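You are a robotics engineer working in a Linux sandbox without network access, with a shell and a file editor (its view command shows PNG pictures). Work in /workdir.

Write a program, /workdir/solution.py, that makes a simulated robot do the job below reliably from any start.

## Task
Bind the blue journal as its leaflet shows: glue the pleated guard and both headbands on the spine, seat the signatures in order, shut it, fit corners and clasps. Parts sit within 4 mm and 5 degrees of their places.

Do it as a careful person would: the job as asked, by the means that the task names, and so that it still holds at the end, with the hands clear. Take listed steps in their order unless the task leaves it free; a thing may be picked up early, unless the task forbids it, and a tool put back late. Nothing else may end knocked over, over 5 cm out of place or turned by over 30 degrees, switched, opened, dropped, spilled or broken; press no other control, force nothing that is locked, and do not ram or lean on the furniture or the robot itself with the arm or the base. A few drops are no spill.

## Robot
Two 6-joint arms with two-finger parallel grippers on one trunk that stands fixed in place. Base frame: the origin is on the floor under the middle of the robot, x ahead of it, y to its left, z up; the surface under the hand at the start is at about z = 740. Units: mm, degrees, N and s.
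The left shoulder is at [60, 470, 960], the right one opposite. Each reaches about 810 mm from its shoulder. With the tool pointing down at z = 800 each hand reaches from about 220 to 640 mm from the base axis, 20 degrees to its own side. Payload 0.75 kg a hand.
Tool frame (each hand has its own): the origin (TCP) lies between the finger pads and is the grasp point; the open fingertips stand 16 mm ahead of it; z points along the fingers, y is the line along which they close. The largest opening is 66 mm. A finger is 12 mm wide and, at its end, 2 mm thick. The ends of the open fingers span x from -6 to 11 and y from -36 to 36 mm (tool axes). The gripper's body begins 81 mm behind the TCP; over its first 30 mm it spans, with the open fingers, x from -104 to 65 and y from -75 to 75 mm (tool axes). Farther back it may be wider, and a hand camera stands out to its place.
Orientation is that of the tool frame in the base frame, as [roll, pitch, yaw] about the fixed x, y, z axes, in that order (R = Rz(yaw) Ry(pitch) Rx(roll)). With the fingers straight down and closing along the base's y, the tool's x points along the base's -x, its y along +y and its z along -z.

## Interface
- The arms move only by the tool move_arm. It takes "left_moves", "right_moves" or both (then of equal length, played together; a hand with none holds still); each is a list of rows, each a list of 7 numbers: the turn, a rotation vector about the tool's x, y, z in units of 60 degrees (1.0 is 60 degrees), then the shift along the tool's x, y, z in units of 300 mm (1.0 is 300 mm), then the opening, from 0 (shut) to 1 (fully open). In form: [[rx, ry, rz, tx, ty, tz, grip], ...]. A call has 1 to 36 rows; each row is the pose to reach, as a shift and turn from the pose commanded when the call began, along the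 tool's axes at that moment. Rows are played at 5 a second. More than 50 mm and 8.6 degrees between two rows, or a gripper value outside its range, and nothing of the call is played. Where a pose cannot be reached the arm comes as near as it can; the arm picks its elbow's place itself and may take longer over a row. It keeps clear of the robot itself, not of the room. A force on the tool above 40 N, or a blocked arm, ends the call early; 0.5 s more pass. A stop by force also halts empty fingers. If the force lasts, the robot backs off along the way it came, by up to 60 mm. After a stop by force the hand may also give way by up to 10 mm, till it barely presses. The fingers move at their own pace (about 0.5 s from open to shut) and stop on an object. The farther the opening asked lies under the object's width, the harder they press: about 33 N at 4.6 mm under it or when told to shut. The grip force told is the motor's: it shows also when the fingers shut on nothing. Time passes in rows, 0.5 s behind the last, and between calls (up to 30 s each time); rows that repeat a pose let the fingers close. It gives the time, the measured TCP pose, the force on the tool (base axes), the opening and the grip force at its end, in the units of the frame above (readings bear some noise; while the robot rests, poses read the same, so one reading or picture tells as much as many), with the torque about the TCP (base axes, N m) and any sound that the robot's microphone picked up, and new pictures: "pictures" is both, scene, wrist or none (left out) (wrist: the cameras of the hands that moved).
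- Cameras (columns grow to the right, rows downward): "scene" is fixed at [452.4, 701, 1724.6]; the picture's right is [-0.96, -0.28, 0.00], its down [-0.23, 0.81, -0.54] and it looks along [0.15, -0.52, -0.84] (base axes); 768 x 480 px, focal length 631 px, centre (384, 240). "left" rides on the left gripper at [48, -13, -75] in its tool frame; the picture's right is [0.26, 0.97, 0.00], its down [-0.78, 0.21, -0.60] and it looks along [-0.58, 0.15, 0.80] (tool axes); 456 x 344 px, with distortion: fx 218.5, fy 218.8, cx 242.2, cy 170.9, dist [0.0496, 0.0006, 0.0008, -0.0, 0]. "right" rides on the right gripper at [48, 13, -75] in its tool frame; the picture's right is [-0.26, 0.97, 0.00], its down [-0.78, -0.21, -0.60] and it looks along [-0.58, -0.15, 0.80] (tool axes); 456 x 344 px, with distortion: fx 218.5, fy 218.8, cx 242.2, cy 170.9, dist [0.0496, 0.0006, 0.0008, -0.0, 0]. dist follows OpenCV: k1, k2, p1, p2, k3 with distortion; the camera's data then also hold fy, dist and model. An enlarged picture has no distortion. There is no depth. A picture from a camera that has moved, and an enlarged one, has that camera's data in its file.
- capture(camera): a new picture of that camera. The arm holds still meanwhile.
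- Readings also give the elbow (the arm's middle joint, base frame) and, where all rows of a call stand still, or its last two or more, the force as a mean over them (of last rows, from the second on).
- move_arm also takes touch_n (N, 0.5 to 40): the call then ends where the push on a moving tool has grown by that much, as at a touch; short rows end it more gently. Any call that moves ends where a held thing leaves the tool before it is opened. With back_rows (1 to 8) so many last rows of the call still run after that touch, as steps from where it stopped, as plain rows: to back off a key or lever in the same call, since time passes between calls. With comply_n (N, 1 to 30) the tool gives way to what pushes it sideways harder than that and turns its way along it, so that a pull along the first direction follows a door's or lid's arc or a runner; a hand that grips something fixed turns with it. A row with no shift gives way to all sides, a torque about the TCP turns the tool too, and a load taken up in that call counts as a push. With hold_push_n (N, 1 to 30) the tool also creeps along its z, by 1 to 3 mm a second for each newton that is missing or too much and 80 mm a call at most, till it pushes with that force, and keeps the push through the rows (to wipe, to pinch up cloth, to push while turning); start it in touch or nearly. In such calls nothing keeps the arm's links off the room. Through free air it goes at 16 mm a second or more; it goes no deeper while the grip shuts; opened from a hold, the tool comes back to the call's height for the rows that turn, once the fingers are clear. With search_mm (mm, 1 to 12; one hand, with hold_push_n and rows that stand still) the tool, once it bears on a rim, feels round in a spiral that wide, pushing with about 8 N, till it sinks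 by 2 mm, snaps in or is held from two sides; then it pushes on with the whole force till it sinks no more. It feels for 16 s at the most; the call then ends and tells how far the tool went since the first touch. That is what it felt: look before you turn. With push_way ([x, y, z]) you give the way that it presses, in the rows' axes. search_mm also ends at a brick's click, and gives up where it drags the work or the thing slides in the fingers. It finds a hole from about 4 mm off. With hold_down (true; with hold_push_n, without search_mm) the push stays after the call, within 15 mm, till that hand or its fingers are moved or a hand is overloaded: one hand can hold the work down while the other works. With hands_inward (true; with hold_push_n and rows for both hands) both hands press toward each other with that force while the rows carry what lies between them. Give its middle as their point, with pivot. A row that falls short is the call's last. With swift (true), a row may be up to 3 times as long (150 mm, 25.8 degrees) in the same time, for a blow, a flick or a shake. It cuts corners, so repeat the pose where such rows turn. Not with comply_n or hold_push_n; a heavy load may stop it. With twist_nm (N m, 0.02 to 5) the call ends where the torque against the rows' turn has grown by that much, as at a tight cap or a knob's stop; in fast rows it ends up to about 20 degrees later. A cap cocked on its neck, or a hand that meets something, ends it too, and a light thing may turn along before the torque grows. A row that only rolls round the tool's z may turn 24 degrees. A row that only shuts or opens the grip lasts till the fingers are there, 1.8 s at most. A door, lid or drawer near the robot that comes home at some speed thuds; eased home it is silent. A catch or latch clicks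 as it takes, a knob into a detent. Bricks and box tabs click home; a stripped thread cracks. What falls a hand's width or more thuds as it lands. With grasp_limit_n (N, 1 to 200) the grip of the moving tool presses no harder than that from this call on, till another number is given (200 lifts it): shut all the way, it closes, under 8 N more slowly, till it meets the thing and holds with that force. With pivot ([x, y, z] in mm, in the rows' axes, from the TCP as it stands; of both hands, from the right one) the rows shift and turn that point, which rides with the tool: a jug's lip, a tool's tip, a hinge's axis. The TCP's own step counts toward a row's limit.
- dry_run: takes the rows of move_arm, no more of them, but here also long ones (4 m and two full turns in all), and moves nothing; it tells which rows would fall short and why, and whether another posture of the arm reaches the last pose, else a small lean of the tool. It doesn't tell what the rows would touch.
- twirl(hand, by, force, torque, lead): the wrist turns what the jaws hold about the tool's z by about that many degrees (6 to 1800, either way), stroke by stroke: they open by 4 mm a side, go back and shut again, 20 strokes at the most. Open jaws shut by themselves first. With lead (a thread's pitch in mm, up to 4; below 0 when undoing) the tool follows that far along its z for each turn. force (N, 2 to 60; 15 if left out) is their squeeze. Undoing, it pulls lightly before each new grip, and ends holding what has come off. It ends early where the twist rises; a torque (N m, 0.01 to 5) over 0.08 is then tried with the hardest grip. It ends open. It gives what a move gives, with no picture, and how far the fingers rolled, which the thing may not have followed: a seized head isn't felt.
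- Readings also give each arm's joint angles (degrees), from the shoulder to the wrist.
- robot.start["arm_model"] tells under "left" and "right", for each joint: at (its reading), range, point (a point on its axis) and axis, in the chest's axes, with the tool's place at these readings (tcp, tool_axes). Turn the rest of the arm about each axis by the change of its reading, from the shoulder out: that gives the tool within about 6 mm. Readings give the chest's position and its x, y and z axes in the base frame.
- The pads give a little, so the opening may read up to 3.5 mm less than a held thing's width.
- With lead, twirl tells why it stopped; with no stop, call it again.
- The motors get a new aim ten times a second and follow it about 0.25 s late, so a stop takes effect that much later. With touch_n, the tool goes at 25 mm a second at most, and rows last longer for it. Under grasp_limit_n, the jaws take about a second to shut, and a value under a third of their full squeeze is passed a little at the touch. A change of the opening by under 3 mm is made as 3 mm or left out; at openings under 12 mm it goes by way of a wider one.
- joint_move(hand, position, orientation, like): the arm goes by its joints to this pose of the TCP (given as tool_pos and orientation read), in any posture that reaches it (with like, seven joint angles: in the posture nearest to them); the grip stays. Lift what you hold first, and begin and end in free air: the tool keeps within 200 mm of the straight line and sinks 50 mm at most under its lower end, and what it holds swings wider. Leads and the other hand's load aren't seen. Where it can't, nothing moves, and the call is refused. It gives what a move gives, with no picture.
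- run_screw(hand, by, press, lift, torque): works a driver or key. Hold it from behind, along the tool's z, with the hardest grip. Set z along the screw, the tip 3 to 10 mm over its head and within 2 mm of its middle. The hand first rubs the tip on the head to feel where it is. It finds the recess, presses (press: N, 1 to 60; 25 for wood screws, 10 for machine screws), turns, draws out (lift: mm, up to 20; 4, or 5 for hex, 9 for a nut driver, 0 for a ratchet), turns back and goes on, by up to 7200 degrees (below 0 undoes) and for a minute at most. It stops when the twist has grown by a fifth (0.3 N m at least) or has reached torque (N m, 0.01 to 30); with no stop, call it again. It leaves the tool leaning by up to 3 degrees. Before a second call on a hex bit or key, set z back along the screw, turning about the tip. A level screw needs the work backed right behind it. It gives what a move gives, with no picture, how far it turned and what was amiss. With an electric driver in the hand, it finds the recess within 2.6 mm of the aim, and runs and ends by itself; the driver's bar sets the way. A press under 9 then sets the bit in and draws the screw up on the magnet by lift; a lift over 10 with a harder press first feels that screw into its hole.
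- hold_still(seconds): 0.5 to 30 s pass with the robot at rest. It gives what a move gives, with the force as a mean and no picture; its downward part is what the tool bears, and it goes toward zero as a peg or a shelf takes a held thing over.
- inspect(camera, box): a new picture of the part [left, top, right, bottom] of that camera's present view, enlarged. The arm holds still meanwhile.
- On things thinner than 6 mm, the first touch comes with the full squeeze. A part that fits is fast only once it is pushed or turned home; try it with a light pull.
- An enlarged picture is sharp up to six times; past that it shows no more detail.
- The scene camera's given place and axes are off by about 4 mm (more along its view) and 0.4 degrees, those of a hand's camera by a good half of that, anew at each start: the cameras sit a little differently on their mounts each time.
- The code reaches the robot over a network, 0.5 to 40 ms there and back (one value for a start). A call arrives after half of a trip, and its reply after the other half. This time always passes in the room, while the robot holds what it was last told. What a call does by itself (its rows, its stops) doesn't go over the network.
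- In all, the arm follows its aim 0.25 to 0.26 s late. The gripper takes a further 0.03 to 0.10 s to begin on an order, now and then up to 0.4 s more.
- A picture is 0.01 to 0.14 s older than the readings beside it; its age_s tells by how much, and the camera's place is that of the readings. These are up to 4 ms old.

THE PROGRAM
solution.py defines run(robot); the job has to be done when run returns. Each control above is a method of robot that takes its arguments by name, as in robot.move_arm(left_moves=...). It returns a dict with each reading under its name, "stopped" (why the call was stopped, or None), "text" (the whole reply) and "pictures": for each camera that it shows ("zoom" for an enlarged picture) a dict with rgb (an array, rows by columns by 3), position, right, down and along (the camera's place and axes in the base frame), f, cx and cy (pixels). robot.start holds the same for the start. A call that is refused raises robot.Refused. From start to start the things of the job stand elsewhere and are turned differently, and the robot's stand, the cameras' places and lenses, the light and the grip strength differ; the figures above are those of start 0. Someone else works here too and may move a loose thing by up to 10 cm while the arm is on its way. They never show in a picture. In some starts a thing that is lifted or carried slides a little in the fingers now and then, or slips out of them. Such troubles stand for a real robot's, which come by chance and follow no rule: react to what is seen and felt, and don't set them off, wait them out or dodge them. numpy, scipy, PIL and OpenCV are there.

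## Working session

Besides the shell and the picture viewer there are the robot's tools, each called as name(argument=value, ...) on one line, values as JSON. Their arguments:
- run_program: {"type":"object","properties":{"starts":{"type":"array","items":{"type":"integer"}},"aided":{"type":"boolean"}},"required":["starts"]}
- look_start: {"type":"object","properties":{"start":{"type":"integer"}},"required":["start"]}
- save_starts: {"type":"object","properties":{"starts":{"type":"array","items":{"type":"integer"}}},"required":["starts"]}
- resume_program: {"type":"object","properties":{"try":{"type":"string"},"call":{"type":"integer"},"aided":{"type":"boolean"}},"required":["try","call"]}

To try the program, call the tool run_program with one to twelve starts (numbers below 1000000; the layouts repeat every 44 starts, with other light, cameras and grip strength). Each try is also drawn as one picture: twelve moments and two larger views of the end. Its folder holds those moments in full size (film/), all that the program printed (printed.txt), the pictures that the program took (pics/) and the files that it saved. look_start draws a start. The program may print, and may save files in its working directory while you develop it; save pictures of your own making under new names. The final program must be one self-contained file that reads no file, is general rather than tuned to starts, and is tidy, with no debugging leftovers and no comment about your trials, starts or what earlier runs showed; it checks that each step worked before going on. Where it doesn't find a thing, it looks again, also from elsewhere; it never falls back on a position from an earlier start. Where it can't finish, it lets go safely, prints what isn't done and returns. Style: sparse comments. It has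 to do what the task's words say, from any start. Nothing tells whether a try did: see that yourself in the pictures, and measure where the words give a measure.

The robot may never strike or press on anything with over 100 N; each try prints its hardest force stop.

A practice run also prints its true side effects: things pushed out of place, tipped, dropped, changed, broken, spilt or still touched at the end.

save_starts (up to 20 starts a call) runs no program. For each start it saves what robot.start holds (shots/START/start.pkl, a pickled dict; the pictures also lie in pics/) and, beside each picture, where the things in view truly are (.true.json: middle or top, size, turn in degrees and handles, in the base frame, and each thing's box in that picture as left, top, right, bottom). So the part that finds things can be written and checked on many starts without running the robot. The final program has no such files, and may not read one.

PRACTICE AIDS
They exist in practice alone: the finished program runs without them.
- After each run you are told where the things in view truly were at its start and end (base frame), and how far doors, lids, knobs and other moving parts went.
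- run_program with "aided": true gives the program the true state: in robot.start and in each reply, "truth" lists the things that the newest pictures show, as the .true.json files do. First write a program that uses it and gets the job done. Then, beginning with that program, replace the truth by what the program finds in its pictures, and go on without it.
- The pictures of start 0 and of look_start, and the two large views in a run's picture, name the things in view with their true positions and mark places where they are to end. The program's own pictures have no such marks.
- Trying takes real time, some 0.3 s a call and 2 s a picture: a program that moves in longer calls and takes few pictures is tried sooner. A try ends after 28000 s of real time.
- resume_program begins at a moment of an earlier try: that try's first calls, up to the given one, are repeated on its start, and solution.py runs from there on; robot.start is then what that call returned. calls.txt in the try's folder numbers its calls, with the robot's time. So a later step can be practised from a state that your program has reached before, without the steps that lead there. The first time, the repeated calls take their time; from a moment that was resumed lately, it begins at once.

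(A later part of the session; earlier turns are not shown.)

run_program(starts=[1143,1142,1190,1193,1213,1216,1221,1197,1199,1204,1229,1208], aided=true)

```text
start 1143: the program ran to its end; ended at 1647 s after 1409 calls; force stops 0; side effects: none; picture: runs/079_start1143/film.png
truly, at the start (base frame, mm): pleated guard middle [295.0, 152.0, 757.0], turned -165.0 degrees; striped headband middle [585.0, -141.0, 748.0], turned -77.0 degrees; striped headband middle [513.0, -100.0, 756.0], turned -17.0 degrees; red tabbed signature middle [442.0, 439.0, 800.0], turned -90.0 degrees; yellow tabbed signature middle [442.0, 363.0, 800.0], turned -90.0 degrees; green tabbed signature middle [442.0, 515.0, 800.0], turned -90.0 degrees; blue tabbed signature middle [442.0, 401.0, 800.0], turned -90.0 degrees; purple tabbed signature middle [442.0, 477.0, 800.0], turned -90.0 degrees; brass corner middle [391.0, -120.0, 776.0], turned -90.0 degrees; brass corner middle [323.0, -120.0, 776.0], turned 90.0 degrees; brass corner middle [391.0, -180.0, 776.0], turned -90.0 degrees; brass corner middle [323.0, -180.0, 776.0], turned 90.0 degrees; brass clasp middle [440.0, -35.0, 760.0], turned 111.0 degrees; brass clasp middle [567.0, -54.0, 756.0], turned -148.0 degrees; case back board middle [452.0, 86.0, 772.0], turned to -0.0 degrees (shut 90.0, open 0.0); blue journal case middle [452.0, 165.0, 772.0], turned -90.0 degrees
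truly, at the end (base frame, mm): pleated guard middle [454.0, 161.0, 783.0], turned 91.0 degrees; striped headband middle [373.0, 161.0, 782.0], turned -89.0 degrees; yellow tabbed signature middle [453.0, 171.0, 829.0], turned -89.0 degrees; green tabbed signature middle [454.0, 164.0, 829.0], turned -89.0 degrees; blue tabbed signature middle [454.0, 154.0, 829.0], turned -89.0 degrees; purple tabbed signature middle [453.0, 147.0, 829.0], turned -89.0 degrees; brass corner middle [377.0, 185.0, 874.0], turned 91.0 degrees; brass corner middle [528.0, 188.0, 874.0], turned -88.0 degrees; brass corner middle [530.0, 139.0, 874.0], turned -90.0 degrees; brass corner middle [377.0, 136.0, 874.0], turned 91.0 degrees; brass clasp middle [485.0, 163.0, 879.0], turned 91.0 degrees; brass clasp middle [422.0, 160.0, 879.0], turned -89.0 degrees; case front board middle [452.0, 187.0, 830.0], turned to 90.4 degrees (shut 90.0, open 0.0); case back board middle [454.0, 137.0, 830.0], turned to 90.1 degrees (shut 90.0, open 0.0); nozzle glue bottle middle [519.0, -173.0, 813.0], turned -90.0 degrees; blue journal case middle [453.0, 162.0, 772.0], turned -89.0 degrees
truly, parts that move: case back board turns from 90 (shut) to 0 (open) degrees: -0 at the start, -0.8 to 90.3 on the way, 90.1 at the end; case front board turns from 90 (shut) to 0 (open) degrees: -0 at the start, -0 to 90.6 on the way, 90.4 at the end
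The journal is bound.

start 1142: the program ran to its end; ended at 2079 s after 1691 calls; force stops 0; side effects: none; picture: runs/079_start1142/film.png
truly, at the start (base frame, mm): pleated guard middle [477.0, -70.0, 757.0], turned -88.0 degrees; striped headband middle [278.0, -211.0, 744.0], turned -97.0 degrees; red tabbed signature middle [442.0, 389.0, 800.0], turned -90.0 degrees; yellow tabbed signature middle [442.0, 313.0, 800.0], turned -90.0 degrees; green tabbed signature middle [442.0, 465.0, 800.0], turned -90.0 degrees; blue tabbed signature middle [442.0, 351.0, 800.0], turned -90.0 degrees; purple tabbed signature middle [442.0, 427.0, 800.0], turned -90.0 degrees; brass corner middle [391.0, -170.0, 776.0], turned -90.0 degrees; brass corner middle [323.0, -170.0, 776.0], turned 90.0 degrees; brass corner middle [391.0, -230.0, 776.0], turned -90.0 degrees; brass corner middle [323.0, -230.0, 776.0], turned 90.0 degrees; brass clasp middle [357.0, -85.0, 760.0], turned -86.0 degrees; brass clasp middle [307.0, -85.0, 760.0], turned -95.0 degrees; case back board middle [452.0, 36.0, 772.0], turned to -0.0 degrees (shut 90.0, open 0.0); nozzle glue bottle middle [517.0, -220.0, 813.0], turned -90.0 degrees; case front board middle [452.0, 194.0, 772.0], turned to -0.0 degrees (shut 90.0, open 0.0)
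truly, at the end (base frame, mm): pleated guard middle [453.0, 113.0, 783.0], turned -89.0 degrees; striped headband middle [372.0, 113.0, 782.0], turned 91.0 degrees; red tabbed signature middle [453.0, 129.0, 829.0], turned -89.0 degrees; yellow tabbed signature middle [453.0, 120.0, 829.0], turned -89.0 degrees; green tabbed signature middle [453.0, 113.0, 829.0], turned -89.0 degrees; blue tabbed signature middle [452.0, 105.0, 829.0], turned -89.0 degrees; purple tabbed signature middle [453.0, 98.0, 829.0], turned -89.0 degrees; brass corner middle [377.0, 137.0, 874.0], turned 91.0 degrees; brass corner middle [527.0, 139.0, 874.0], turned -89.0 degrees; brass corner middle [528.0, 90.0, 874.0], turned -89.0 degrees; brass corner middle [377.0, 88.0, 874.0], turned 91.0 degrees; brass clasp middle [421.0, 114.0, 879.0], turned 91.0 degrees; brass clasp middle [485.0, 115.0, 879.0], turned 91.0 degrees; nozzle glue bottle middle [517.0, -220.0, 813.0], turned -95.0 degrees; case front board middle [453.0, 139.0, 830.0], turned to 90.0 degrees (shut 90.0, open 0.0); case back board middle [453.0, 89.0, 830.0], turned to 90.2 degrees (shut 90.0, open 0.0)
truly, parts that move: case back board turns from 90 (shut) to 0 (open) degrees: -0 at the start, -1.3 to 91.5 on the way, 90.2 at the end; case front board turns from 90 (shut) to 0 (open) degrees: -0 at the start, -0 to 90.1 on the way, 90 at the end
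The journal is bound.

start 1190: the program ran to its end; ended at 734 s after 529 calls; force stops 0; side effects: none; picture: runs/079_start1190/film.png
truly, at the start (base frame, mm): pleated guard middle [336.0, -61.0, 757.0], turned -177.0 degrees; striped headband middle [630.0, -282.0, 754.0], turned 166.0 degrees; striped headband middle [510.0, -234.0, 756.0], turned 59.0 degrees; red tabbed signature middle [492.0, 289.0, 800.0], turned -90.0 degrees; yellow tabbed signature middle [492.0, 213.0, 800.0], turned -90.0 degrees; green tabbed signature middle [492.0, 365.0, 800.0], turned -90.0 degrees; blue tabbed signature middle [492.0, 251.0, 800.0], turned -90.0 degrees; purple tabbed signature middle [492.0, 327.0, 800.0], turned -90.0 degrees; brass corner middle [441.0, -270.0, 776.0], turned -90.0 degrees; brass corner middle [373.0, -270.0, 776.0], turned 90.0 degrees; brass corner middle [441.0, -330.0, 776.0], turned -90.0 degrees; brass corner middle [373.0, -330.0, 776.0], turned 90.0 degrees; brass clasp middle [407.0, -185.0, 760.0], turned -86.0 degrees; brass clasp middle [357.0, -185.0, 760.0], turned -95.0 degrees; case front board middle [502.0, 94.0, 772.0], turned to -0.0 degrees (shut 90.0, open 0.0); case back board middle [502.0, -64.0, 772.0], turned to -0.0 degrees (shut 90.0, open 0.0)
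truly, at the end (base frame, mm): pleated guard middle [503.0, 15.0, 783.0], turned -90.0 degrees; striped headband middle [643.0, -283.0, 748.0], turned 175.0 degrees; striped headband middle [510.0, -235.0, 756.0], turned 59.0 degrees; red tabbed signature middle [493.0, 288.0, 800.0], turned -90.0 degrees; yellow tabbed signature middle [493.0, 212.0, 800.0], turned -90.0 degrees; green tabbed signature middle [496.0, 366.0, 800.0], turned -90.0 degrees; blue tabbed signature middle [493.0, 250.0, 800.0], turned -90.0 degrees; purple tabbed signature middle [493.0, 324.0, 800.0], turned -90.0 degrees; brass corner middle [442.0, -271.0, 776.0], turned -90.0 degrees; brass corner middle [373.0, -271.0, 776.0], turned 90.0 degrees; brass corner middle [442.0, -331.0, 776.0], turned -90.0 degrees; brass corner middle [373.0, -331.0, 776.0], turned 90.0 degrees; brass clasp middle [407.0, -186.0, 760.0], turned -86.0 degrees; brass clasp middle [357.0, -186.0, 760.0], turned -95.0 degrees; case front board middle [503.0, 93.0, 772.0], turned to -0.0 degrees (shut 90.0, open 0.0); case back board middle [502.0, -65.0, 772.0], turned to -0.0 degrees (shut 90.0, open 0.0)
truly, parts that move: case front board turns from 90 (shut) to 0 (open) degrees: -0 at the start, -0 to -0 on the way, -0 at the end; case back board turns from 90 (shut) to 0 (open) degrees: -0 at the start, -0 to -0 on the way, -0 at the end
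Not done: a headband; a headband; the red signature; the yellow signature; the green signature; the blue signature; the purple signature; shutting the front board; shutting the back board; a clasp; a clasp; a corner; a corner; a corner; a corner; the last squaring of the boards

start 1193: the program ran to its end; ended at 1832 s after 1452 calls; force stops 0; side effects: none; picture: runs/079_start1193/film.png
truly, at the start (base frame, mm): pleated guard middle [294.0, 178.0, 757.0], turned -1.0 degrees; striped headband middle [445.0, -225.0, 756.0], turned 6.0 degrees; striped headband middle [571.0, -193.0, 756.0], turned 67.0 degrees; red tabbed signature middle [442.0, 389.0, 800.0], turned -90.0 degrees; yellow tabbed signature middle [442.0, 313.0, 800.0], turned -90.0 degrees; green tabbed signature middle [442.0, 465.0, 800.0], turned -90.0 degrees; blue tabbed signature middle [442.0, 351.0, 800.0], turned -90.0 degrees; purple tabbed signature middle [442.0, 427.0, 800.0], turned -90.0 degrees; brass corner middle [391.0, -170.0, 776.0], turned -90.0 degrees; brass corner middle [323.0, -170.0, 776.0], turned 90.0 degrees; brass corner middle [391.0, -230.0, 776.0], turned -90.0 degrees; brass corner middle [323.0, -230.0, 776.0], turned 90.0 degrees; brass clasp middle [357.0, -85.0, 760.0], turned -86.0 degrees; brass clasp middle [307.0, -85.0, 760.0], turned -95.0 degrees; case back board middle [452.0, 36.0, 772.0], turned to -0.0 degrees (shut 90.0, open 0.0); nozzle glue bottle middle [517.0, -220.0, 813.0], turned -90.0 degrees
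truly, at the end (base frame, mm): pleated guard middle [455.0, 113.0, 783.0], turned -89.0 degrees; striped headband middle [373.0, 112.0, 782.0], turned -89.0 degrees; red tabbed signature middle [455.0, 129.0, 829.0], turned -89.0 degrees; yellow tabbed signature middle [454.0, 120.0, 829.0], turned -89.0 degrees; green tabbed signature middle [454.0, 113.0, 829.0], turned -89.0 degrees; blue tabbed signature middle [455.0, 105.0, 829.0], turned -89.0 degrees; purple tabbed signature middle [454.0, 98.0, 829.0], turned -89.0 degrees; brass corner middle [379.0, 137.0, 874.0], turned 91.0 degrees; brass corner middle [530.0, 140.0, 874.0], turned -89.0 degrees; brass corner middle [531.0, 93.0, 874.0], turned -88.0 degrees; brass corner middle [381.0, 90.0, 874.0], turned 91.0 degrees; brass clasp middle [487.0, 117.0, 879.0], turned 91.0 degrees; brass clasp middle [423.0, 116.0, 879.0], turned 91.0 degrees; nozzle glue bottle middle [518.0, -221.0, 813.0], turned -90.0 degrees; case front board middle [454.0, 138.0, 830.0], turned to 90.2 degrees (shut 90.0, open 0.0); case back board middle [455.0, 90.0, 830.0], turned to 91.4 degrees (shut 90.0, open 0.0)
truly, parts that move: case back board turns from 90 (shut) to 0 (open) degrees: -0 at the start, -0 to 91.5 on the way, 91.4 at the end; case front board turns from 90 (shut) to 0 (open) degrees: -0 at the start, -0 to 91.3 on the way, 90.2 at the end
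The journal is bound.

start 1213: the program ran to its end; ended at 1538 s after 1301 calls; force stops 0; side effects: none; picture: runs/079_start1213/film.png
truly, at the start (base frame, mm): pleated guard middle [325.0, 27.0, 754.0], turned 2.0 degrees; striped headband middle [464.0, -310.0, 756.0], turned -146.0 degrees; striped headband middle [489.0, -200.0, 756.0], turned -9.0 degrees; red tabbed signature middle [492.0, 339.0, 800.0], turned -90.0 degrees; yellow tabbed signature middle [492.0, 263.0, 800.0], turned -90.0 degrees; green tabbed signature middle [492.0, 415.0, 800.0], turned -90.0 degrees; blue tabbed signature middle [492.0, 301.0, 800.0], turned -90.0 degrees; purple tabbed signature middle [492.0, 377.0, 800.0], turned -90.0 degrees; brass corner middle [441.0, -220.0, 776.0], turned -90.0 degrees; brass corner middle [373.0, -220.0, 776.0], turned 90.0 degrees; brass corner middle [441.0, -280.0, 776.0], turned -90.0 degrees; brass corner middle [373.0, -280.0, 776.0], turned 90.0 degrees; brass clasp middle [489.0, -133.0, 760.0], turned -102.0 degrees; brass clasp middle [401.0, -131.0, 760.0], turned 155.0 degrees; case back board middle [502.0, -14.0, 772.0], turned to -0.0 degrees (shut 90.0, open 0.0); nozzle glue bottle middle [567.0, -270.0, 813.0], turned -90.0 degrees
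truly, at the end (base frame, mm): pleated guard middle [504.0, 64.0, 783.0], turned 91.0 degrees; striped headband middle [421.0, 63.0, 782.0], turned 91.0 degrees; red tabbed signature middle [504.0, 80.0, 829.0], turned -89.0 degrees; yellow tabbed signature middle [503.0, 73.0, 829.0], turned -89.0 degrees; green tabbed signature middle [503.0, 66.0, 829.0], turned -89.0 degrees; blue tabbed signature middle [504.0, 56.0, 829.0], turned -89.0 degrees; purple tabbed signature middle [504.0, 49.0, 829.0], turned -89.0 degrees; brass corner middle [427.0, 89.0, 874.0], turned 91.0 degrees; brass corner middle [578.0, 91.0, 874.0], turned -89.0 degrees; brass corner middle [578.0, 42.0, 874.0], turned -88.0 degrees; brass corner middle [428.0, 39.0, 874.0], turned 91.0 degrees; brass clasp middle [471.0, 65.0, 879.0], turned 91.0 degrees; brass clasp middle [534.0, 66.0, 879.0], turned -89.0 degrees; nozzle glue bottle middle [569.0, -270.0, 813.0], turned -90.0 degrees; case front board middle [503.0, 89.0, 830.0], turned to 89.7 degrees (shut 90.0, open 0.0); case back board middle [503.0, 40.0, 830.0], turned to 91.1 degrees (shut 90.0, open 0.0)
truly, parts that move: case back board turns from 90 (shut) to 0 (open) degrees: -0 at the start, -0 to 92 on the way, 91.1 at the end; case front board turns from 90 (shut) to 0 (open) degrees: -0 at the start, -0 to 90.3 on the way, 89.7 at the end
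The journal is bound.

start 1216: the program ran to its end; ended at 1596 s after 1306 calls; force stops 0; side effects: none; picture: runs/079_start1216/film.png
truly, at the start (base frame, mm): pleated guard middle [680.0, -150.0, 756.0], turned 175.0 degrees; striped headband middle [433.0, -365.0, 756.0], turned 38.0 degrees; striped headband middle [700.0, -280.0, 748.0], turned -92.0 degrees; red tabbed signature middle [542.0, 289.0, 800.0], turned -90.0 degrees; yellow tabbed signature middle [542.0, 213.0, 800.0], turned -90.0 degrees; green tabbed signature middle [542.0, 365.0, 800.0], turned -90.0 degrees; blue tabbed signature middle [542.0, 251.0, 800.0], turned -90.0 degrees; purple tabbed signature middle [542.0, 327.0, 800.0], turned -90.0 degrees; brass corner middle [492.0, -270.0, 776.0], turned -90.0 degrees; brass corner middle [423.0, -270.0, 776.0], turned 90.0 degrees; brass corner middle [492.0, -330.0, 776.0], turned -90.0 degrees; brass corner middle [423.0, -330.0, 776.0], turned 90.0 degrees; brass clasp middle [466.0, -188.0, 760.0], turned 104.0 degrees; brass clasp middle [407.0, -185.0, 760.0], turned -95.0 degrees; case front board middle [552.0, 94.0, 772.0], turned to -0.0 degrees (shut 90.0, open 0.0); blue journal case middle [552.0, 15.0, 772.0], turned -90.0 degrees
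truly, at the end (base frame, mm): pleated guard middle [553.0, 15.0, 783.0], turned -90.0 degrees; striped headband middle [472.0, 15.0, 782.0], turned -90.0 degrees; red tabbed signature middle [552.0, 29.0, 829.0], turned -90.0 degrees; yellow tabbed signature middle [553.0, 22.0, 829.0], turned -90.0 degrees; green tabbed signature middle [553.0, 15.0, 829.0], turned -90.0 degrees; blue tabbed signature middle [552.0, 7.0, 829.0], turned -90.0 degrees; purple tabbed signature middle [552.0, 0.0, 829.0], turned -90.0 degrees; brass corner middle [477.0, 38.0, 874.0], turned 90.0 degrees; brass corner middle [627.0, 39.0, 874.0], turned -90.0 degrees; brass corner middle [627.0, -10.0, 874.0], turned -90.0 degrees; brass corner middle [477.0, -11.0, 874.0], turned 91.0 degrees; brass clasp middle [585.0, 16.0, 879.0], turned -90.0 degrees; brass clasp middle [520.0, 15.0, 879.0], turned 90.0 degrees; case front board middle [553.0, 40.0, 830.0], turned to 90.7 degrees (shut 90.0, open 0.0)
truly, parts that move: case front board turns from 90 (shut) to 0 (open) degrees: -0 at the start, -0 to 90.7 on the way, 90.7 at the end; case back board turns from 90 (shut) to 0 (open) degrees: -0 at the start, -0 to 90.6 on the way, 89.9 at the end
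The journal is bound.

start 1221: the program ran to its end; ended at 1527 s after 1063 calls; force stops 1, the hardest at 40 N; side effects: none; picture: runs/079_start1221/film.png
truly, at the start (base frame, mm): pleated guard middle [310.0, 111.0, 757.0], turned -15.0 degrees; striped headband middle [464.0, -162.0, 756.0], turned -50.0 degrees; striped headband middle [581.0, -146.0, 754.0], turned 44.0 degrees; red tabbed signature middle [442.0, 439.0, 800.0], turned -90.0 degrees; yellow tabbed signature middle [442.0, 363.0, 800.0], turned -90.0 degrees; green tabbed signature middle [442.0, 515.0, 800.0], turned -90.0 degrees; blue tabbed signature middle [442.0, 401.0, 800.0], turned -90.0 degrees; purple tabbed signature middle [442.0, 477.0, 800.0], turned -90.0 degrees; brass corner middle [392.0, -120.0, 776.0], turned -90.0 degrees; brass corner middle [323.0, -120.0, 776.0], turned 90.0 degrees; brass corner middle [392.0, -180.0, 776.0], turned -90.0 degrees; brass corner middle [323.0, -180.0, 776.0], turned 90.0 degrees; brass clasp middle [357.0, -35.0, 760.0], turned -86.0 degrees; brass clasp middle [307.0, -35.0, 760.0], turned -95.0 degrees; case back board middle [452.0, 86.0, 772.0], turned to -0.0 degrees (shut 90.0, open 0.0); nozzle glue bottle middle [517.0, -170.0, 813.0], turned -90.0 degrees
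truly, at the end (base frame, mm): pleated guard middle [425.0, -26.0, 757.0], turned 177.0 degrees; striped headband middle [466.0, -158.0, 756.0], turned -50.0 degrees; striped headband middle [595.0, -156.0, 744.0], turned 67.0 degrees; red tabbed signature middle [440.0, 439.0, 800.0], turned -90.0 degrees; yellow tabbed signature middle [440.0, 363.0, 800.0], turned -90.0 degrees; green tabbed signature middle [439.0, 516.0, 800.0], turned -90.0 degrees; blue tabbed signature middle [440.0, 401.0, 800.0], turned -90.0 degrees; purple tabbed signature middle [440.0, 477.0, 800.0], turned -90.0 degrees; brass corner middle [394.0, -116.0, 776.0], turned -90.0 degrees; brass corner middle [323.0, -117.0, 776.0], turned 90.0 degrees; brass corner middle [397.0, -176.0, 776.0], turned -89.0 degrees; brass corner middle [323.0, -177.0, 776.0], turned 90.0 degrees; brass clasp middle [358.0, -31.0, 760.0], turned -85.0 degrees; brass clasp middle [307.0, -31.0, 760.0], turned -95.0 degrees; nozzle glue bottle middle [518.0, -167.0, 813.0], turned -85.0 degrees; case front board middle [457.0, 262.0, 772.0], turned to -0.0 degrees (shut 90.0, open 0.0)
truly, parts that move: case back board turns from 90 (shut) to 0 (open) degrees: -0 at the start, -0 to -0 on the way, -0 at the end; case front board turns from 90 (shut) to 0 (open) degrees: -0 at the start, -0 to -0 on the way, -0 at the end
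Not done: laying out guard and headbands; the pleated guard; a headband; a headband; the red signature; the yellow signature; the green signature; the blue signature; the purple signature; shutting the front board; shutting the back board; a clasp; a clasp; a corner; a corner; a corner; a corner; the last squaring of the boards

start 1197: the program ran to its end; ended at 1663 s after 1333 calls; force stops 0; side effects: none; picture: runs/079_start1197/film.png
truly, at the start (base frame, mm): pleated guard middle [477.0, -70.0, 757.0], turned -88.0 degrees; striped headband middle [594.0, -148.0, 744.0], turned -126.0 degrees; striped headband middle [459.0, -204.0, 756.0], turned 90.0 degrees; red tabbed signature middle [442.0, 389.0, 800.0], turned -90.0 degrees; yellow tabbed signature middle [442.0, 313.0, 800.0], turned -90.0 degrees; green tabbed signature middle [442.0, 465.0, 800.0], turned -90.0 degrees; blue tabbed signature middle [442.0, 351.0, 800.0], turned -90.0 degrees; purple tabbed signature middle [442.0, 427.0, 800.0], turned -90.0 degrees; brass corner middle [391.0, -170.0, 776.0], turned -90.0 degrees; brass corner middle [323.0, -170.0, 776.0], turned 90.0 degrees; brass corner middle [391.0, -230.0, 776.0], turned -90.0 degrees; brass corner middle [323.0, -230.0, 776.0], turned 90.0 degrees; brass clasp middle [357.0, -85.0, 760.0], turned -86.0 degrees; brass clasp middle [307.0, -85.0, 760.0], turned -95.0 degrees; case back board middle [452.0, 36.0, 772.0], turned to -0.0 degrees (shut 90.0, open 0.0); nozzle glue bottle middle [517.0, -220.0, 813.0], turned -90.0 degrees
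truly, at the end (base frame, mm): pleated guard middle [453.0, 114.0, 783.0], turned -89.0 degrees; striped headband middle [535.0, 116.0, 782.0], turned -89.0 degrees; striped headband middle [372.0, 113.0, 782.0], turned 91.0 degrees; red tabbed signature middle [452.0, 131.0, 829.0], turned -89.0 degrees; yellow tabbed signature middle [452.0, 123.0, 829.0], turned -89.0 degrees; green tabbed signature middle [452.0, 117.0, 829.0], turned -89.0 degrees; blue tabbed signature middle [453.0, 109.0, 829.0], turned -89.0 degrees; purple tabbed signature middle [454.0, 100.0, 829.0], turned -89.0 degrees; brass corner middle [375.0, 138.0, 874.0], turned 91.0 degrees; brass corner middle [526.0, 141.0, 874.0], turned -89.0 degrees; brass corner middle [526.0, 92.0, 874.0], turned -89.0 degrees; brass corner middle [376.0, 89.0, 874.0], turned 92.0 degrees; brass clasp middle [482.0, 116.0, 879.0], turned 91.0 degrees; brass clasp middle [419.0, 114.0, 879.0], turned 91.0 degrees; case front board middle [451.0, 140.0, 830.0], turned to 90.0 degrees (shut 90.0, open 0.0); nozzle glue bottle middle [519.0, -219.0, 813.0], turned -90.0 degrees
truly, parts that move: case back board turns from 90 (shut) to 0 (open) degrees: -0 at the start, -0.3 to 90.6 on the way, 90.3 at the end; case front board turns from 90 (shut) to 0 (open) degrees: -0 at the start, -0 to 90.8 on the way, 90 at the end
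The journal is bound.

start 1199: the program ran to its end; ended at 1637 s after 1398 calls; force stops 0; side effects: none; picture: runs/079_start1199/film.png
truly, at the start (base frame, mm): pleated guard middle [577.0, -70.0, 757.0], turned -88.0 degrees; striped headband middle [693.0, -196.0, 744.0], turned 122.0 degrees; striped headband middle [564.0, -214.0, 756.0], turned 137.0 degrees; red tabbed signature middle [542.0, 389.0, 800.0], turned -90.0 degrees; yellow tabbed signature middle [542.0, 313.0, 800.0], turned -90.0 degrees; green tabbed signature middle [542.0, 465.0, 800.0], turned -90.0 degrees; blue tabbed signature middle [542.0, 351.0, 800.0], turned -90.0 degrees; purple tabbed signature middle [542.0, 427.0, 800.0], turned -90.0 degrees; brass corner middle [492.0, -170.0, 776.0], turned -90.0 degrees; brass corner middle [423.0, -170.0, 776.0], turned 90.0 degrees; brass corner middle [492.0, -230.0, 776.0], turned -90.0 degrees; brass corner middle [423.0, -230.0, 776.0], turned 90.0 degrees; brass clasp middle [457.0, -85.0, 760.0], turned -86.0 degrees; brass clasp middle [407.0, -85.0, 760.0], turned -95.0 degrees; case back board middle [552.0, 36.0, 772.0], turned to -0.0 degrees (shut 90.0, open 0.0); nozzle glue bottle middle [617.0, -220.0, 813.0], turned -90.0 degrees
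truly, at the end (base frame, mm): striped headband middle [473.0, 117.0, 782.0], turned 91.0 degrees; red tabbed signature middle [554.0, 131.0, 829.0], turned -89.0 degrees; yellow tabbed signature middle [554.0, 124.0, 829.0], turned -89.0 degrees; green tabbed signature middle [554.0, 117.0, 829.0], turned -89.0 degrees; blue tabbed signature middle [555.0, 110.0, 829.0], turned -89.0 degrees; purple tabbed signature middle [555.0, 102.0, 829.0], turned -89.0 degrees; brass corner middle [479.0, 139.0, 874.0], turned 91.0 degrees; brass corner middle [629.0, 142.0, 874.0], turned -89.0 degrees; brass corner middle [631.0, 93.0, 874.0], turned -89.0 degrees; brass corner middle [478.0, 91.0, 874.0], turned 92.0 degrees; brass clasp middle [586.0, 118.0, 879.0], turned 91.0 degrees; brass clasp middle [522.0, 117.0, 879.0], turned 91.0 degrees; nozzle glue bottle middle [620.0, -220.0, 813.0], turned -90.0 degrees; case front board middle [554.0, 142.0, 830.0], turned to 91.0 degrees (shut 90.0, open 0.0); case back board middle [555.0, 92.0, 830.0], turned to 89.7 degrees (shut 90.0, open 0.0); blue journal case middle [555.0, 118.0, 772.0], turned -89.0 degrees
truly, parts that move: case back board turns from 90 (shut) to 0 (open) degrees: -0 at the start, -0 to 92 on the way, 89.7 at the end; case front board turns from 90 (shut) to 0 (open) degrees: -0 at the start, -0 to 91 on the way, 91 at the end
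The journal is bound.

start 1204: the program ran to its end; ended at 803 s after 632 calls; force stops 0; side effects: none; picture: runs/079_start1204/film.png
truly, at the start (base frame, mm): pleated guard middle [577.0, -70.0, 757.0], turned -88.0 degrees; striped headband middle [687.0, -156.0, 752.0], turned -19.0 degrees; striped headband middle [688.0, -204.0, 752.0], turned -31.0 degrees; red tabbed signature middle [542.0, 389.0, 800.0], turned -90.0 degrees; yellow tabbed signature middle [542.0, 313.0, 800.0], turned -90.0 degrees; green tabbed signature middle [542.0, 465.0, 800.0], turned -90.0 degrees; blue tabbed signature middle [542.0, 351.0, 800.0], turned -90.0 degrees; purple tabbed signature middle [542.0, 427.0, 800.0], turned -90.0 degrees; brass corner middle [492.0, -170.0, 776.0], turned -90.0 degrees; brass corner middle [423.0, -170.0, 776.0], turned 90.0 degrees; brass corner middle [492.0, -230.0, 776.0], turned -90.0 degrees; brass corner middle [423.0, -230.0, 776.0], turned 90.0 degrees; brass clasp middle [457.0, -85.0, 760.0], turned -86.0 degrees; brass clasp middle [407.0, -85.0, 760.0], turned -95.0 degrees; case front board middle [552.0, 194.0, 772.0], turned to -0.0 degrees (shut 90.0, open 0.0); blue journal case middle [552.0, 115.0, 772.0], turned -90.0 degrees
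truly, at the end (base frame, mm): pleated guard middle [554.0, 112.0, 783.0], turned 90.0 degrees; striped headband middle [646.0, -126.0, 752.0], turned -6.0 degrees; striped headband middle [563.0, -158.0, 756.0], turned -89.0 degrees; red tabbed signature middle [542.0, 385.0, 800.0], turned -90.0 degrees; yellow tabbed signature middle [542.0, 310.0, 800.0], turned -90.0 degrees; green tabbed signature middle [542.0, 459.0, 801.0], turned -90.0 degrees; blue tabbed signature middle [542.0, 348.0, 800.0], turned -90.0 degrees; purple tabbed signature middle [541.0, 420.0, 800.0], turned -90.0 degrees; brass corner middle [493.0, -174.0, 776.0], turned -90.0 degrees; brass corner middle [424.0, -175.0, 776.0], turned 90.0 degrees; brass corner middle [493.0, -234.0, 776.0], turned -90.0 degrees; brass corner middle [424.0, -235.0, 776.0], turned 90.0 degrees; brass clasp middle [458.0, -90.0, 760.0], turned -86.0 degrees; brass clasp middle [408.0, -90.0, 760.0], turned -95.0 degrees; case front board middle [552.0, 190.0, 772.0], turned to -0.0 degrees (shut 90.0, open 0.0); blue journal case middle [553.0, 111.0, 772.0], turned -90.0 degrees
truly, parts that move: case front board turns from 90 (shut) to 0 (open) degrees: -0 at the start, -0 to -0 on the way, -0 at the end; case back board turns from 90 (shut) to 0 (open) degrees: -0 at the start, -0 to -0 on the way, -0 at the end
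Not done: a headband; a headband; the red signature; the yellow signature; the green signature; the blue signature; the purple signature; shutting the front board; shutting the back board; a clasp; a clasp; a corner; a corner; a corner; a corner; the last squaring of the boards

start 1229: the program ran to its end; ended at 1636 s after 1403 calls; force stops 0; side effects: none; picture: runs/079_start1229/film.png
truly, at the start (base frame, mm): pleated guard middle [477.0, -70.0, 757.0], turned -88.0 degrees; striped headband middle [597.0, -143.0, 748.0], turned -90.0 degrees; striped headband middle [435.0, -200.0, 756.0], turned -18.0 degrees; red tabbed signature middle [442.0, 389.0, 800.0], turned -90.0 degrees; yellow tabbed signature middle [442.0, 313.0, 800.0], turned -90.0 degrees; green tabbed signature middle [442.0, 465.0, 800.0], turned -90.0 degrees; blue tabbed signature middle [442.0, 351.0, 800.0], turned -90.0 degrees; purple tabbed signature middle [442.0, 427.0, 800.0], turned -90.0 degrees; brass corner middle [391.0, -170.0, 776.0], turned -90.0 degrees; brass corner middle [323.0, -170.0, 776.0], turned 90.0 degrees; brass corner middle [391.0, -230.0, 776.0], turned -90.0 degrees; brass corner middle [323.0, -230.0, 776.0], turned 90.0 degrees; brass clasp middle [357.0, -85.0, 760.0], turned -86.0 degrees; brass clasp middle [307.0, -85.0, 760.0], turned -95.0 degrees; case front board middle [452.0, 194.0, 772.0], turned to -0.0 degrees (shut 90.0, open 0.0); case back board middle [452.0, 36.0, 772.0], turned to -0.0 degrees (shut 90.0, open 0.0)
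truly, at the end (base frame, mm): pleated guard middle [452.0, 109.0, 783.0], turned -89.0 degrees; striped headband middle [372.0, 107.0, 782.0], turned 91.0 degrees; red tabbed signature middle [451.0, 124.0, 829.0], turned -89.0 degrees; yellow tabbed signature middle [451.0, 118.0, 829.0], turned -89.0 degrees; green tabbed signature middle [451.0, 112.0, 829.0], turned -89.0 degrees; blue tabbed signature middle [452.0, 104.0, 829.0], turned -89.0 degrees; purple tabbed signature middle [452.0, 95.0, 829.0], turned -89.0 degrees; brass corner middle [376.0, 133.0, 874.0], turned 92.0 degrees; brass corner middle [526.0, 136.0, 874.0], turned -89.0 degrees; brass corner middle [527.0, 87.0, 874.0], turned -89.0 degrees; brass corner middle [376.0, 85.0, 874.0], turned 92.0 degrees; brass clasp middle [420.0, 110.0, 879.0], turned 91.0 degrees; brass clasp middle [484.0, 112.0, 879.0], turned 91.0 degrees; case front board middle [451.0, 135.0, 830.0], turned to 90.0 degrees (shut 90.0, open 0.0); nozzle glue bottle middle [518.0, -222.0, 813.0], turned -90.0 degrees; case back board middle [452.0, 85.0, 830.0], turned to 90.5 degrees (shut 90.0, open 0.0)
truly, parts that move: case front board turns from 90 (shut) to 0 (open) degrees: -0 at the start, -0 to 90.3 on the way, 90 at the end; case back board turns from 90 (shut) to 0 (open) degrees: -0 at the start, -0 to 91.1 on the way, 90.5 at the end
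The journal is bound.

start 1208: the program ran to its end; ended at 1655 s after 1344 calls; force stops 0; side effects: none; picture: runs/079_start1208/film.png
truly, at the start (base frame, mm): pleated guard middle [527.0, -20.0, 757.0], turned -88.0 degrees; striped headband middle [493.0, -85.0, 756.0], turned -171.0 degrees; striped headband middle [642.0, -153.0, 744.0], turned 64.0 degrees; red tabbed signature middle [492.0, 439.0, 800.0], turned -90.0 degrees; yellow tabbed signature middle [492.0, 363.0, 800.0], turned -90.0 degrees; green tabbed signature middle [492.0, 515.0, 800.0], turned -90.0 degrees; blue tabbed signature middle [492.0, 401.0, 800.0], turned -90.0 degrees; purple tabbed signature middle [492.0, 477.0, 800.0], turned -90.0 degrees; brass corner middle [441.0, -120.0, 776.0], turned -90.0 degrees; brass corner middle [373.0, -120.0, 776.0], turned 90.0 degrees; brass corner middle [441.0, -180.0, 776.0], turned -90.0 degrees; brass corner middle [373.0, -180.0, 776.0], turned 90.0 degrees; brass clasp middle [407.0, -35.0, 760.0], turned -86.0 degrees; brass clasp middle [357.0, -35.0, 760.0], turned -95.0 degrees; case back board middle [502.0, 86.0, 772.0], turned to -0.0 degrees (shut 90.0, open 0.0); nozzle glue bottle middle [567.0, -170.0, 813.0], turned -90.0 degrees
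truly, at the end (base frame, mm): pleated guard middle [503.0, 157.0, 783.0], turned 90.0 degrees; striped headband middle [422.0, 157.0, 782.0], turned -90.0 degrees; red tabbed signature middle [502.0, 171.0, 829.0], turned -90.0 degrees; yellow tabbed signature middle [502.0, 163.0, 829.0], turned -90.0 degrees; green tabbed signature middle [502.0, 156.0, 829.0], turned -90.0 degrees; blue tabbed signature middle [502.0, 149.0, 829.0], turned -90.0 degrees; purple tabbed signature middle [503.0, 142.0, 829.0], turned -90.0 degrees; brass corner middle [427.0, 182.0, 874.0], turned 91.0 degrees; brass corner middle [578.0, 184.0, 874.0], turned -90.0 degrees; brass corner middle [577.0, 135.0, 874.0], turned -89.0 degrees; brass corner middle [427.0, 134.0, 874.0], turned 91.0 degrees; brass clasp middle [534.0, 161.0, 879.0], turned 90.0 degrees; brass clasp middle [471.0, 160.0, 879.0], turned 90.0 degrees; case front board middle [503.0, 183.0, 830.0], turned to 89.8 degrees (shut 90.0, open 0.0); case back board middle [503.0, 134.0, 830.0], turned to 91.4 degrees (shut 90.0, open 0.0); nozzle glue bottle middle [570.0, -171.0, 813.0], turned -90.0 degrees
truly, parts that move: case back board turns from 90 (shut) to 0 (open) degrees: -0 at the start, -0.7 to 91.5 on the way, 91.4 at the end; case front board turns from 90 (shut) to 0 (open) degrees: -0 at the start, -0 to 91.2 on the way, 89.8 at the end
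The journal is bound.
```

```bash
cd /workdir; ./lg 1190 '.' 200 '^== 2' | grep -v '  look\|  down\|find what' | head -60
```

```text
== 2 laying out guard and headbands call 70 clock 87 cpu 30
  lower miss=[-0.4 -0.4 0 0 0 -0.3]
  lower miss=[1.7 -0.8 3.7 -0.2 -0.4 -0.1]
  drag miss=[0.5 -0.6 0 0 0 -0.2] p=[386.8 -0.6 774.0]
  opened [0.1 0.1 0.1 0 0 0]
  opened [0 -0.8 0.1 -0.3 0.1 0]
  lead 31 0.73 [219.8 -282.0] headband [231.5 -283.8 -26.1] y174 T0
  plan what=pleated guard n=282 cost=3 awk=1.48 slants=[5.0 5.0] at=[0 0 9.0] open=57.40
  plan what=headband n=594 cost=11.08 awk=3.98 slants=[25.0 25.0] at=[-4.0 0 15.0] open=41
  plan what=headband n=294 cost=10.79 awk=5.58 slants=[25.0 25.0] at=[4.0 0 15.0] open=56
  plan what=headband n=1146 cost=5.39 awk=2.86 slants=[5.0 5.0] at=[4.0 0 10.0] open=41
  plan what=headband n=574 cost=8.24 awk=5.56 slants=[15.0 15.0] at=[-4.0 0 10.0] open=56
== 3 the pleated guard call 116 clock 152 cpu 40
  plan what=glue bottle n=3406 cost=3.45 awk=2.43 slants=[20.0 20.0] at=[0 0 70.0] open=54
  loc 32 right 0.6 2982 [-0.1 -1.2 0.5 0.2 -0.1 0]
  loc 34 right 0.54 2366 [0.2 -0.3 0.1 -0.1 0 -0.1]
  take end=[-0.2 -1.3 0.9 0 0 0.1] gap=32.20 what=bottle est=[450.8 -335.5 812.3][-0.3 -0.3] true=[453.0 -337.0 813.0]y-90T1
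  bring miss=[-0.3 -0.1 -0.3 -0.1 0 -0.1] what=bottle est=[316.7 8.3 833.3][0.1 0] true=[318.0 7.0 835.0]y-121T1
  glue bead=[39.4 41.6 45.6 52.2 56.3] bare=[2.2 2.4 3.4]
  bring miss=[-0.1 0.1 0.2 -0.1 -0.1 0.1] what=bottle est=[316.7 -8.2 832.8][0.1 0.1] true=[318.0 -9.0 835.0]y-136T1
  glue bead=[41.2 51.6 53.8 56.8 56.9] bare=[2.1 2.2 2.5]
  lower miss=[-0.1 0.1 0.3 0 -0.1 0.1] what=bottle est=[450.9 -335.9 811.6][-1.7 -1.5] true=[453.0 -337.0 813.0]y-91T1
  opened [0.6 -0.9 -1.7 -0.1 -0.1 -0.4]
  plan what=pleated guard n=280 cost=2.87 awk=1.79 slants=[10.0 10.0] at=[0 0 9.0] open=57.40
  take end=[0.1 0.4 0.9 0.1 -0.2 0] gap=36.90 what=guard est=[407.1 -200.0 757.5][0 0] true=[408.0 -201.0 757.0]y-121T0
  bring miss=[-0.3 -0.3 0.3 -0.1 -0.1 0.1] what=guard est=[387.1 0.1 794.4][0.1 0.1] true=[389.0 -1.0 794.0]y-90T0
  letgo miss=[0.2 0.7 5.7 -0.1 -0.3 0.4] age=164 what=guard est=[386.9 0.6 789.4][-0.1 -0.3] true=[388.0 -1.0 789.0]y-90T0
  opened [-0.1 -0.1 0.3 -0.1 0 0]
  fitted share=0.70 mm=0.93 degrees=0.51 what=guard est=[386.8 0.5 783.8][0.1 -0.2] true=[389.0 -1.0 783.0]y-90T0
== 4 a headband call 334 clock 420 cpu 69
  plan what=glue bottle n=927 cost=7.38 awk=5.48 slants=[45.0 31.6] at=[0 0 70.0] open=54
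  take end=[0.3 0 1.0 0 0 -0.1] gap=32.20 what=bottle est=[451.3 -336.4 812.8][0 0] true=[453.0 -337.0 813.0]y-90T0
  >> 352 move_arm stopped in row 14 (right hand): the held thing left the tool
  at check:759 < play:880 < follow:810 < get_to:1109 < travel:1115 < approach:1612
Trouble: the glue bottle slipped from the fingers
  opened [0.3 -0.4 0.1 0.1 0 -0.1]
== 4 a headband call 369 clock 473 cpu 76
  plan what=glue bottle n=923 cost=7.44 awk=5.52 slants=[45.0 31.6] at=[0 0 70.0] open=54
  at see:1533 < reach_for:1567 < take:1546 < fetch:1950 < lay_bead:1973 < glue:1960
Trouble: the glue bottle is not where it was
== 4 a headband call 387 clock 506 cpu 83
  plan what=glue bottle n=956 cost=7.06 awk=4.76 slants=[42.5 31.6] at=[0 0 70.0] open=54
  at see:1533 < reach_for:1567 < take:1546 < fetch:1950 < lay_bead:1973 < glue:1960
Trouble: the glue bottle is not where it was
== 4 a headband call 406 clock 539 cpu 90
  plan what=glue bottle n=966 cost=7.04 awk=4.65 slants=[42.3 31.6] at=[0 0 70.0] open=54
  at see:1533 < reach_for:1567 < take:1546 < fetch:1950 < lay_bead:1973 < glue:1960
Trouble: the glue bottle is not where it was
== 4 a headband call 424 clock 572 cpu 97
  plan what=glue bottle n=970 cost=7.02 awk=4.65 slants=[42.4 31.6] at=[0 0 70.0] open=54
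  at see:1533 < reach_for:1567 < take:1546 < fetch:1950 < lay_bead:1973 < glue:1960
Trouble: the glue bottle is not where it was
== 4 a headband call 442 clock 606 cpu 104
  plan what=glue bottle n=969 cost=7.04 awk=4.64 slants=[42.3 31.6] at=[0 0 70.0] open=54
  at see:1533 < reach_for:1567 < take:1546 < fetch:1950 < lay_bead:1973 < glue:1960
Trouble: the glue bottle is not where it was
== 4 a headband call 460 clock 638 cpu 111
  plan what=glue bottle n=975 cost=7.05 awk=4.63 slants=[42.3 31.6] at=[0 0 70.0] open=54
  at see:1533 < reach_for:1567 < take:1546 < fetch:1950 < lay_bead:1973 < glue:1960
Trouble: the glue bottle is not where it was
```

```bash
cd /workdir && ./lg 1204 '.' 200 '^== 3' | grep -v '  look\|  down\|find what' | head -40
```

```text
== 3 the pleated guard call 208 clock 273 cpu 61
  plan what=glue bottle n=3747 cost=3.03 awk=1.75 slants=[20.0 20.0] at=[0 0 70.0] open=54
  take end=[-0.1 -0.3 1.7 0 0.1 0] gap=32.40 what=bottle est=[501.4 -391.7 812.8][-0.2 -0.3] true=[500.0 -393.0 813.0]y-90T1
  bring miss=[0.4 0.4 -0.5 -0.1 0 0.1] what=bottle est=[365.3 -49.5 833.5][0.1 0] true=[364.0 -51.0 834.0]y-120T0
  glue bead=[51.3 51.5 56.7 56.8 62.6] bare=[4.4 5.4 5.5]
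  bring miss=[0.3 -0.3 -0.4 0.1 0 0.1] what=bottle est=[365.5 -65.2 833.4][-0.1 0] true=[364.0 -67.0 830.0]y-126T0
  STRAYED what=glue bottle was=0.21 now=0.65
  glue bead=[5.9 6.0 6.4 12.9 42.8] bare=[4.6 6.1 7.6]
  bring miss=[-0.1 0.2 -0.5 0 -0.1 -0.1] what=bottle est=[366.1 -66.3 832.7][0 0.1] true=[365.0 -67.0 833.0]y-173T0
  glue bead=[43.2 48.1 51.5 52.5 62.2] bare=[4.5 4.9 5.9]
  lower miss=[1.4 4.9 1.9 0.5 -0.6 0.1] what=bottle est=[501.0 -393.6 809.1][-17.2 4.3] true=[497.0 -405.0 817.0]y-94T51
  opened [0 0.1 0 0 0 0]
  at see:1533 < check_on:1538 < set_down:1691 < put_away:1936 < glue:1967 < fit:2009
Trouble: the glue bottle is not where it was
== 3 the pleated guard call 392 clock 501 cpu 86
  plan what=pleated guard n=254 cost=2.27 awk=1.63 slants=[5.0 5.0] at=[0 0 9.0] open=57.40
  loc 107 right 0.53 3205 [0.4 0.8 0 0.1 0.2 0.6]
  STRAYED what=pleated guard was=0.46 now=0.73
  GONE share=0.06 n=118.50 what=headband est=[526.4 -307.8 755.9][0 0] true=[528.0 -295.0 752.0]y-6T90
  loc 109 right 0.6 3502 [-1.1 0.5 -0.2 -0.1 -0.2 0.1]
  take end=[0.1 -1.0 -0.9 -0.3 -0.1 -0.2] gap=37.20 what=guard est=[460.2 -243.0 756.8][-3.5 -2.6] true=[460.0 -243.0 757.0]y-88T0
  STRAYED what=pleated guard was=0.60 now=0.76
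  bring miss=[0 0.3 -0.7 0.2 0 -0.1] what=guard est=[435.1 -51.3 795.4][-0.1 -0.1] true=[435.0 -59.0 796.0]y90T0
  letgo miss=[0.3 0.2 5.5 0.3 -0.2 0] age=207.40 what=guard est=[435.4 -50.9 789.2][0.4 -0.2] true=[436.0 -57.0 789.0]y90T0
  opened [-0.2 0.2 0.2 0.1 0.1 0]
  fitted share=0.73 mm=1.75 degrees=0.38 what=guard est=[434.9 -48.8 783.6][0.2 -0.4] true=[436.0 -57.0 783.0]y90T0
== 4 a headband call 456 clock 568 cpu 99
  plan what=glue bottle n=848 cost=7.30 awk=4.64 slants=[45.0 25.9] at=[0 0 70.0] open=54
  at see:1533 < reach_for:1567 < take:1546 < fetch:1950 < lay_bead:1973 < glue:1960
Trouble: the glue bottle is not where it was
== 4 a headband call 476 clock 598 cpu 105
  plan what=glue bottle n=890 cost=6.83 awk=5.46 slants=[45.0 25.9] at=[0 0 70.0] open=54
  at see:1533 < reach_for:1567 < take:1546 < fetch:1950 < lay_bead:1973 < glue:1960
Trouble: the glue bottle is not where it was
== 4 a headband call 494 clock 622 cpu 111
  plan what=glue bottle n=886 cost=6.94 awk=5.45 slants=[45.0 25.9] at=[0 0 70.0] open=54
  at see:1533 < reach_for:1567 < take:1546 < fetch:1950 < lay_bead:1973 < glue:1960
Trouble: the glue bottle is not where it was
== 4 a headband call 512 clock 645 cpu 116
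  plan what=glue bottle n=883 cost=6.92 awk=5.50 slants=[44.9 25.9] at=[0 0 70.0] open=54
```

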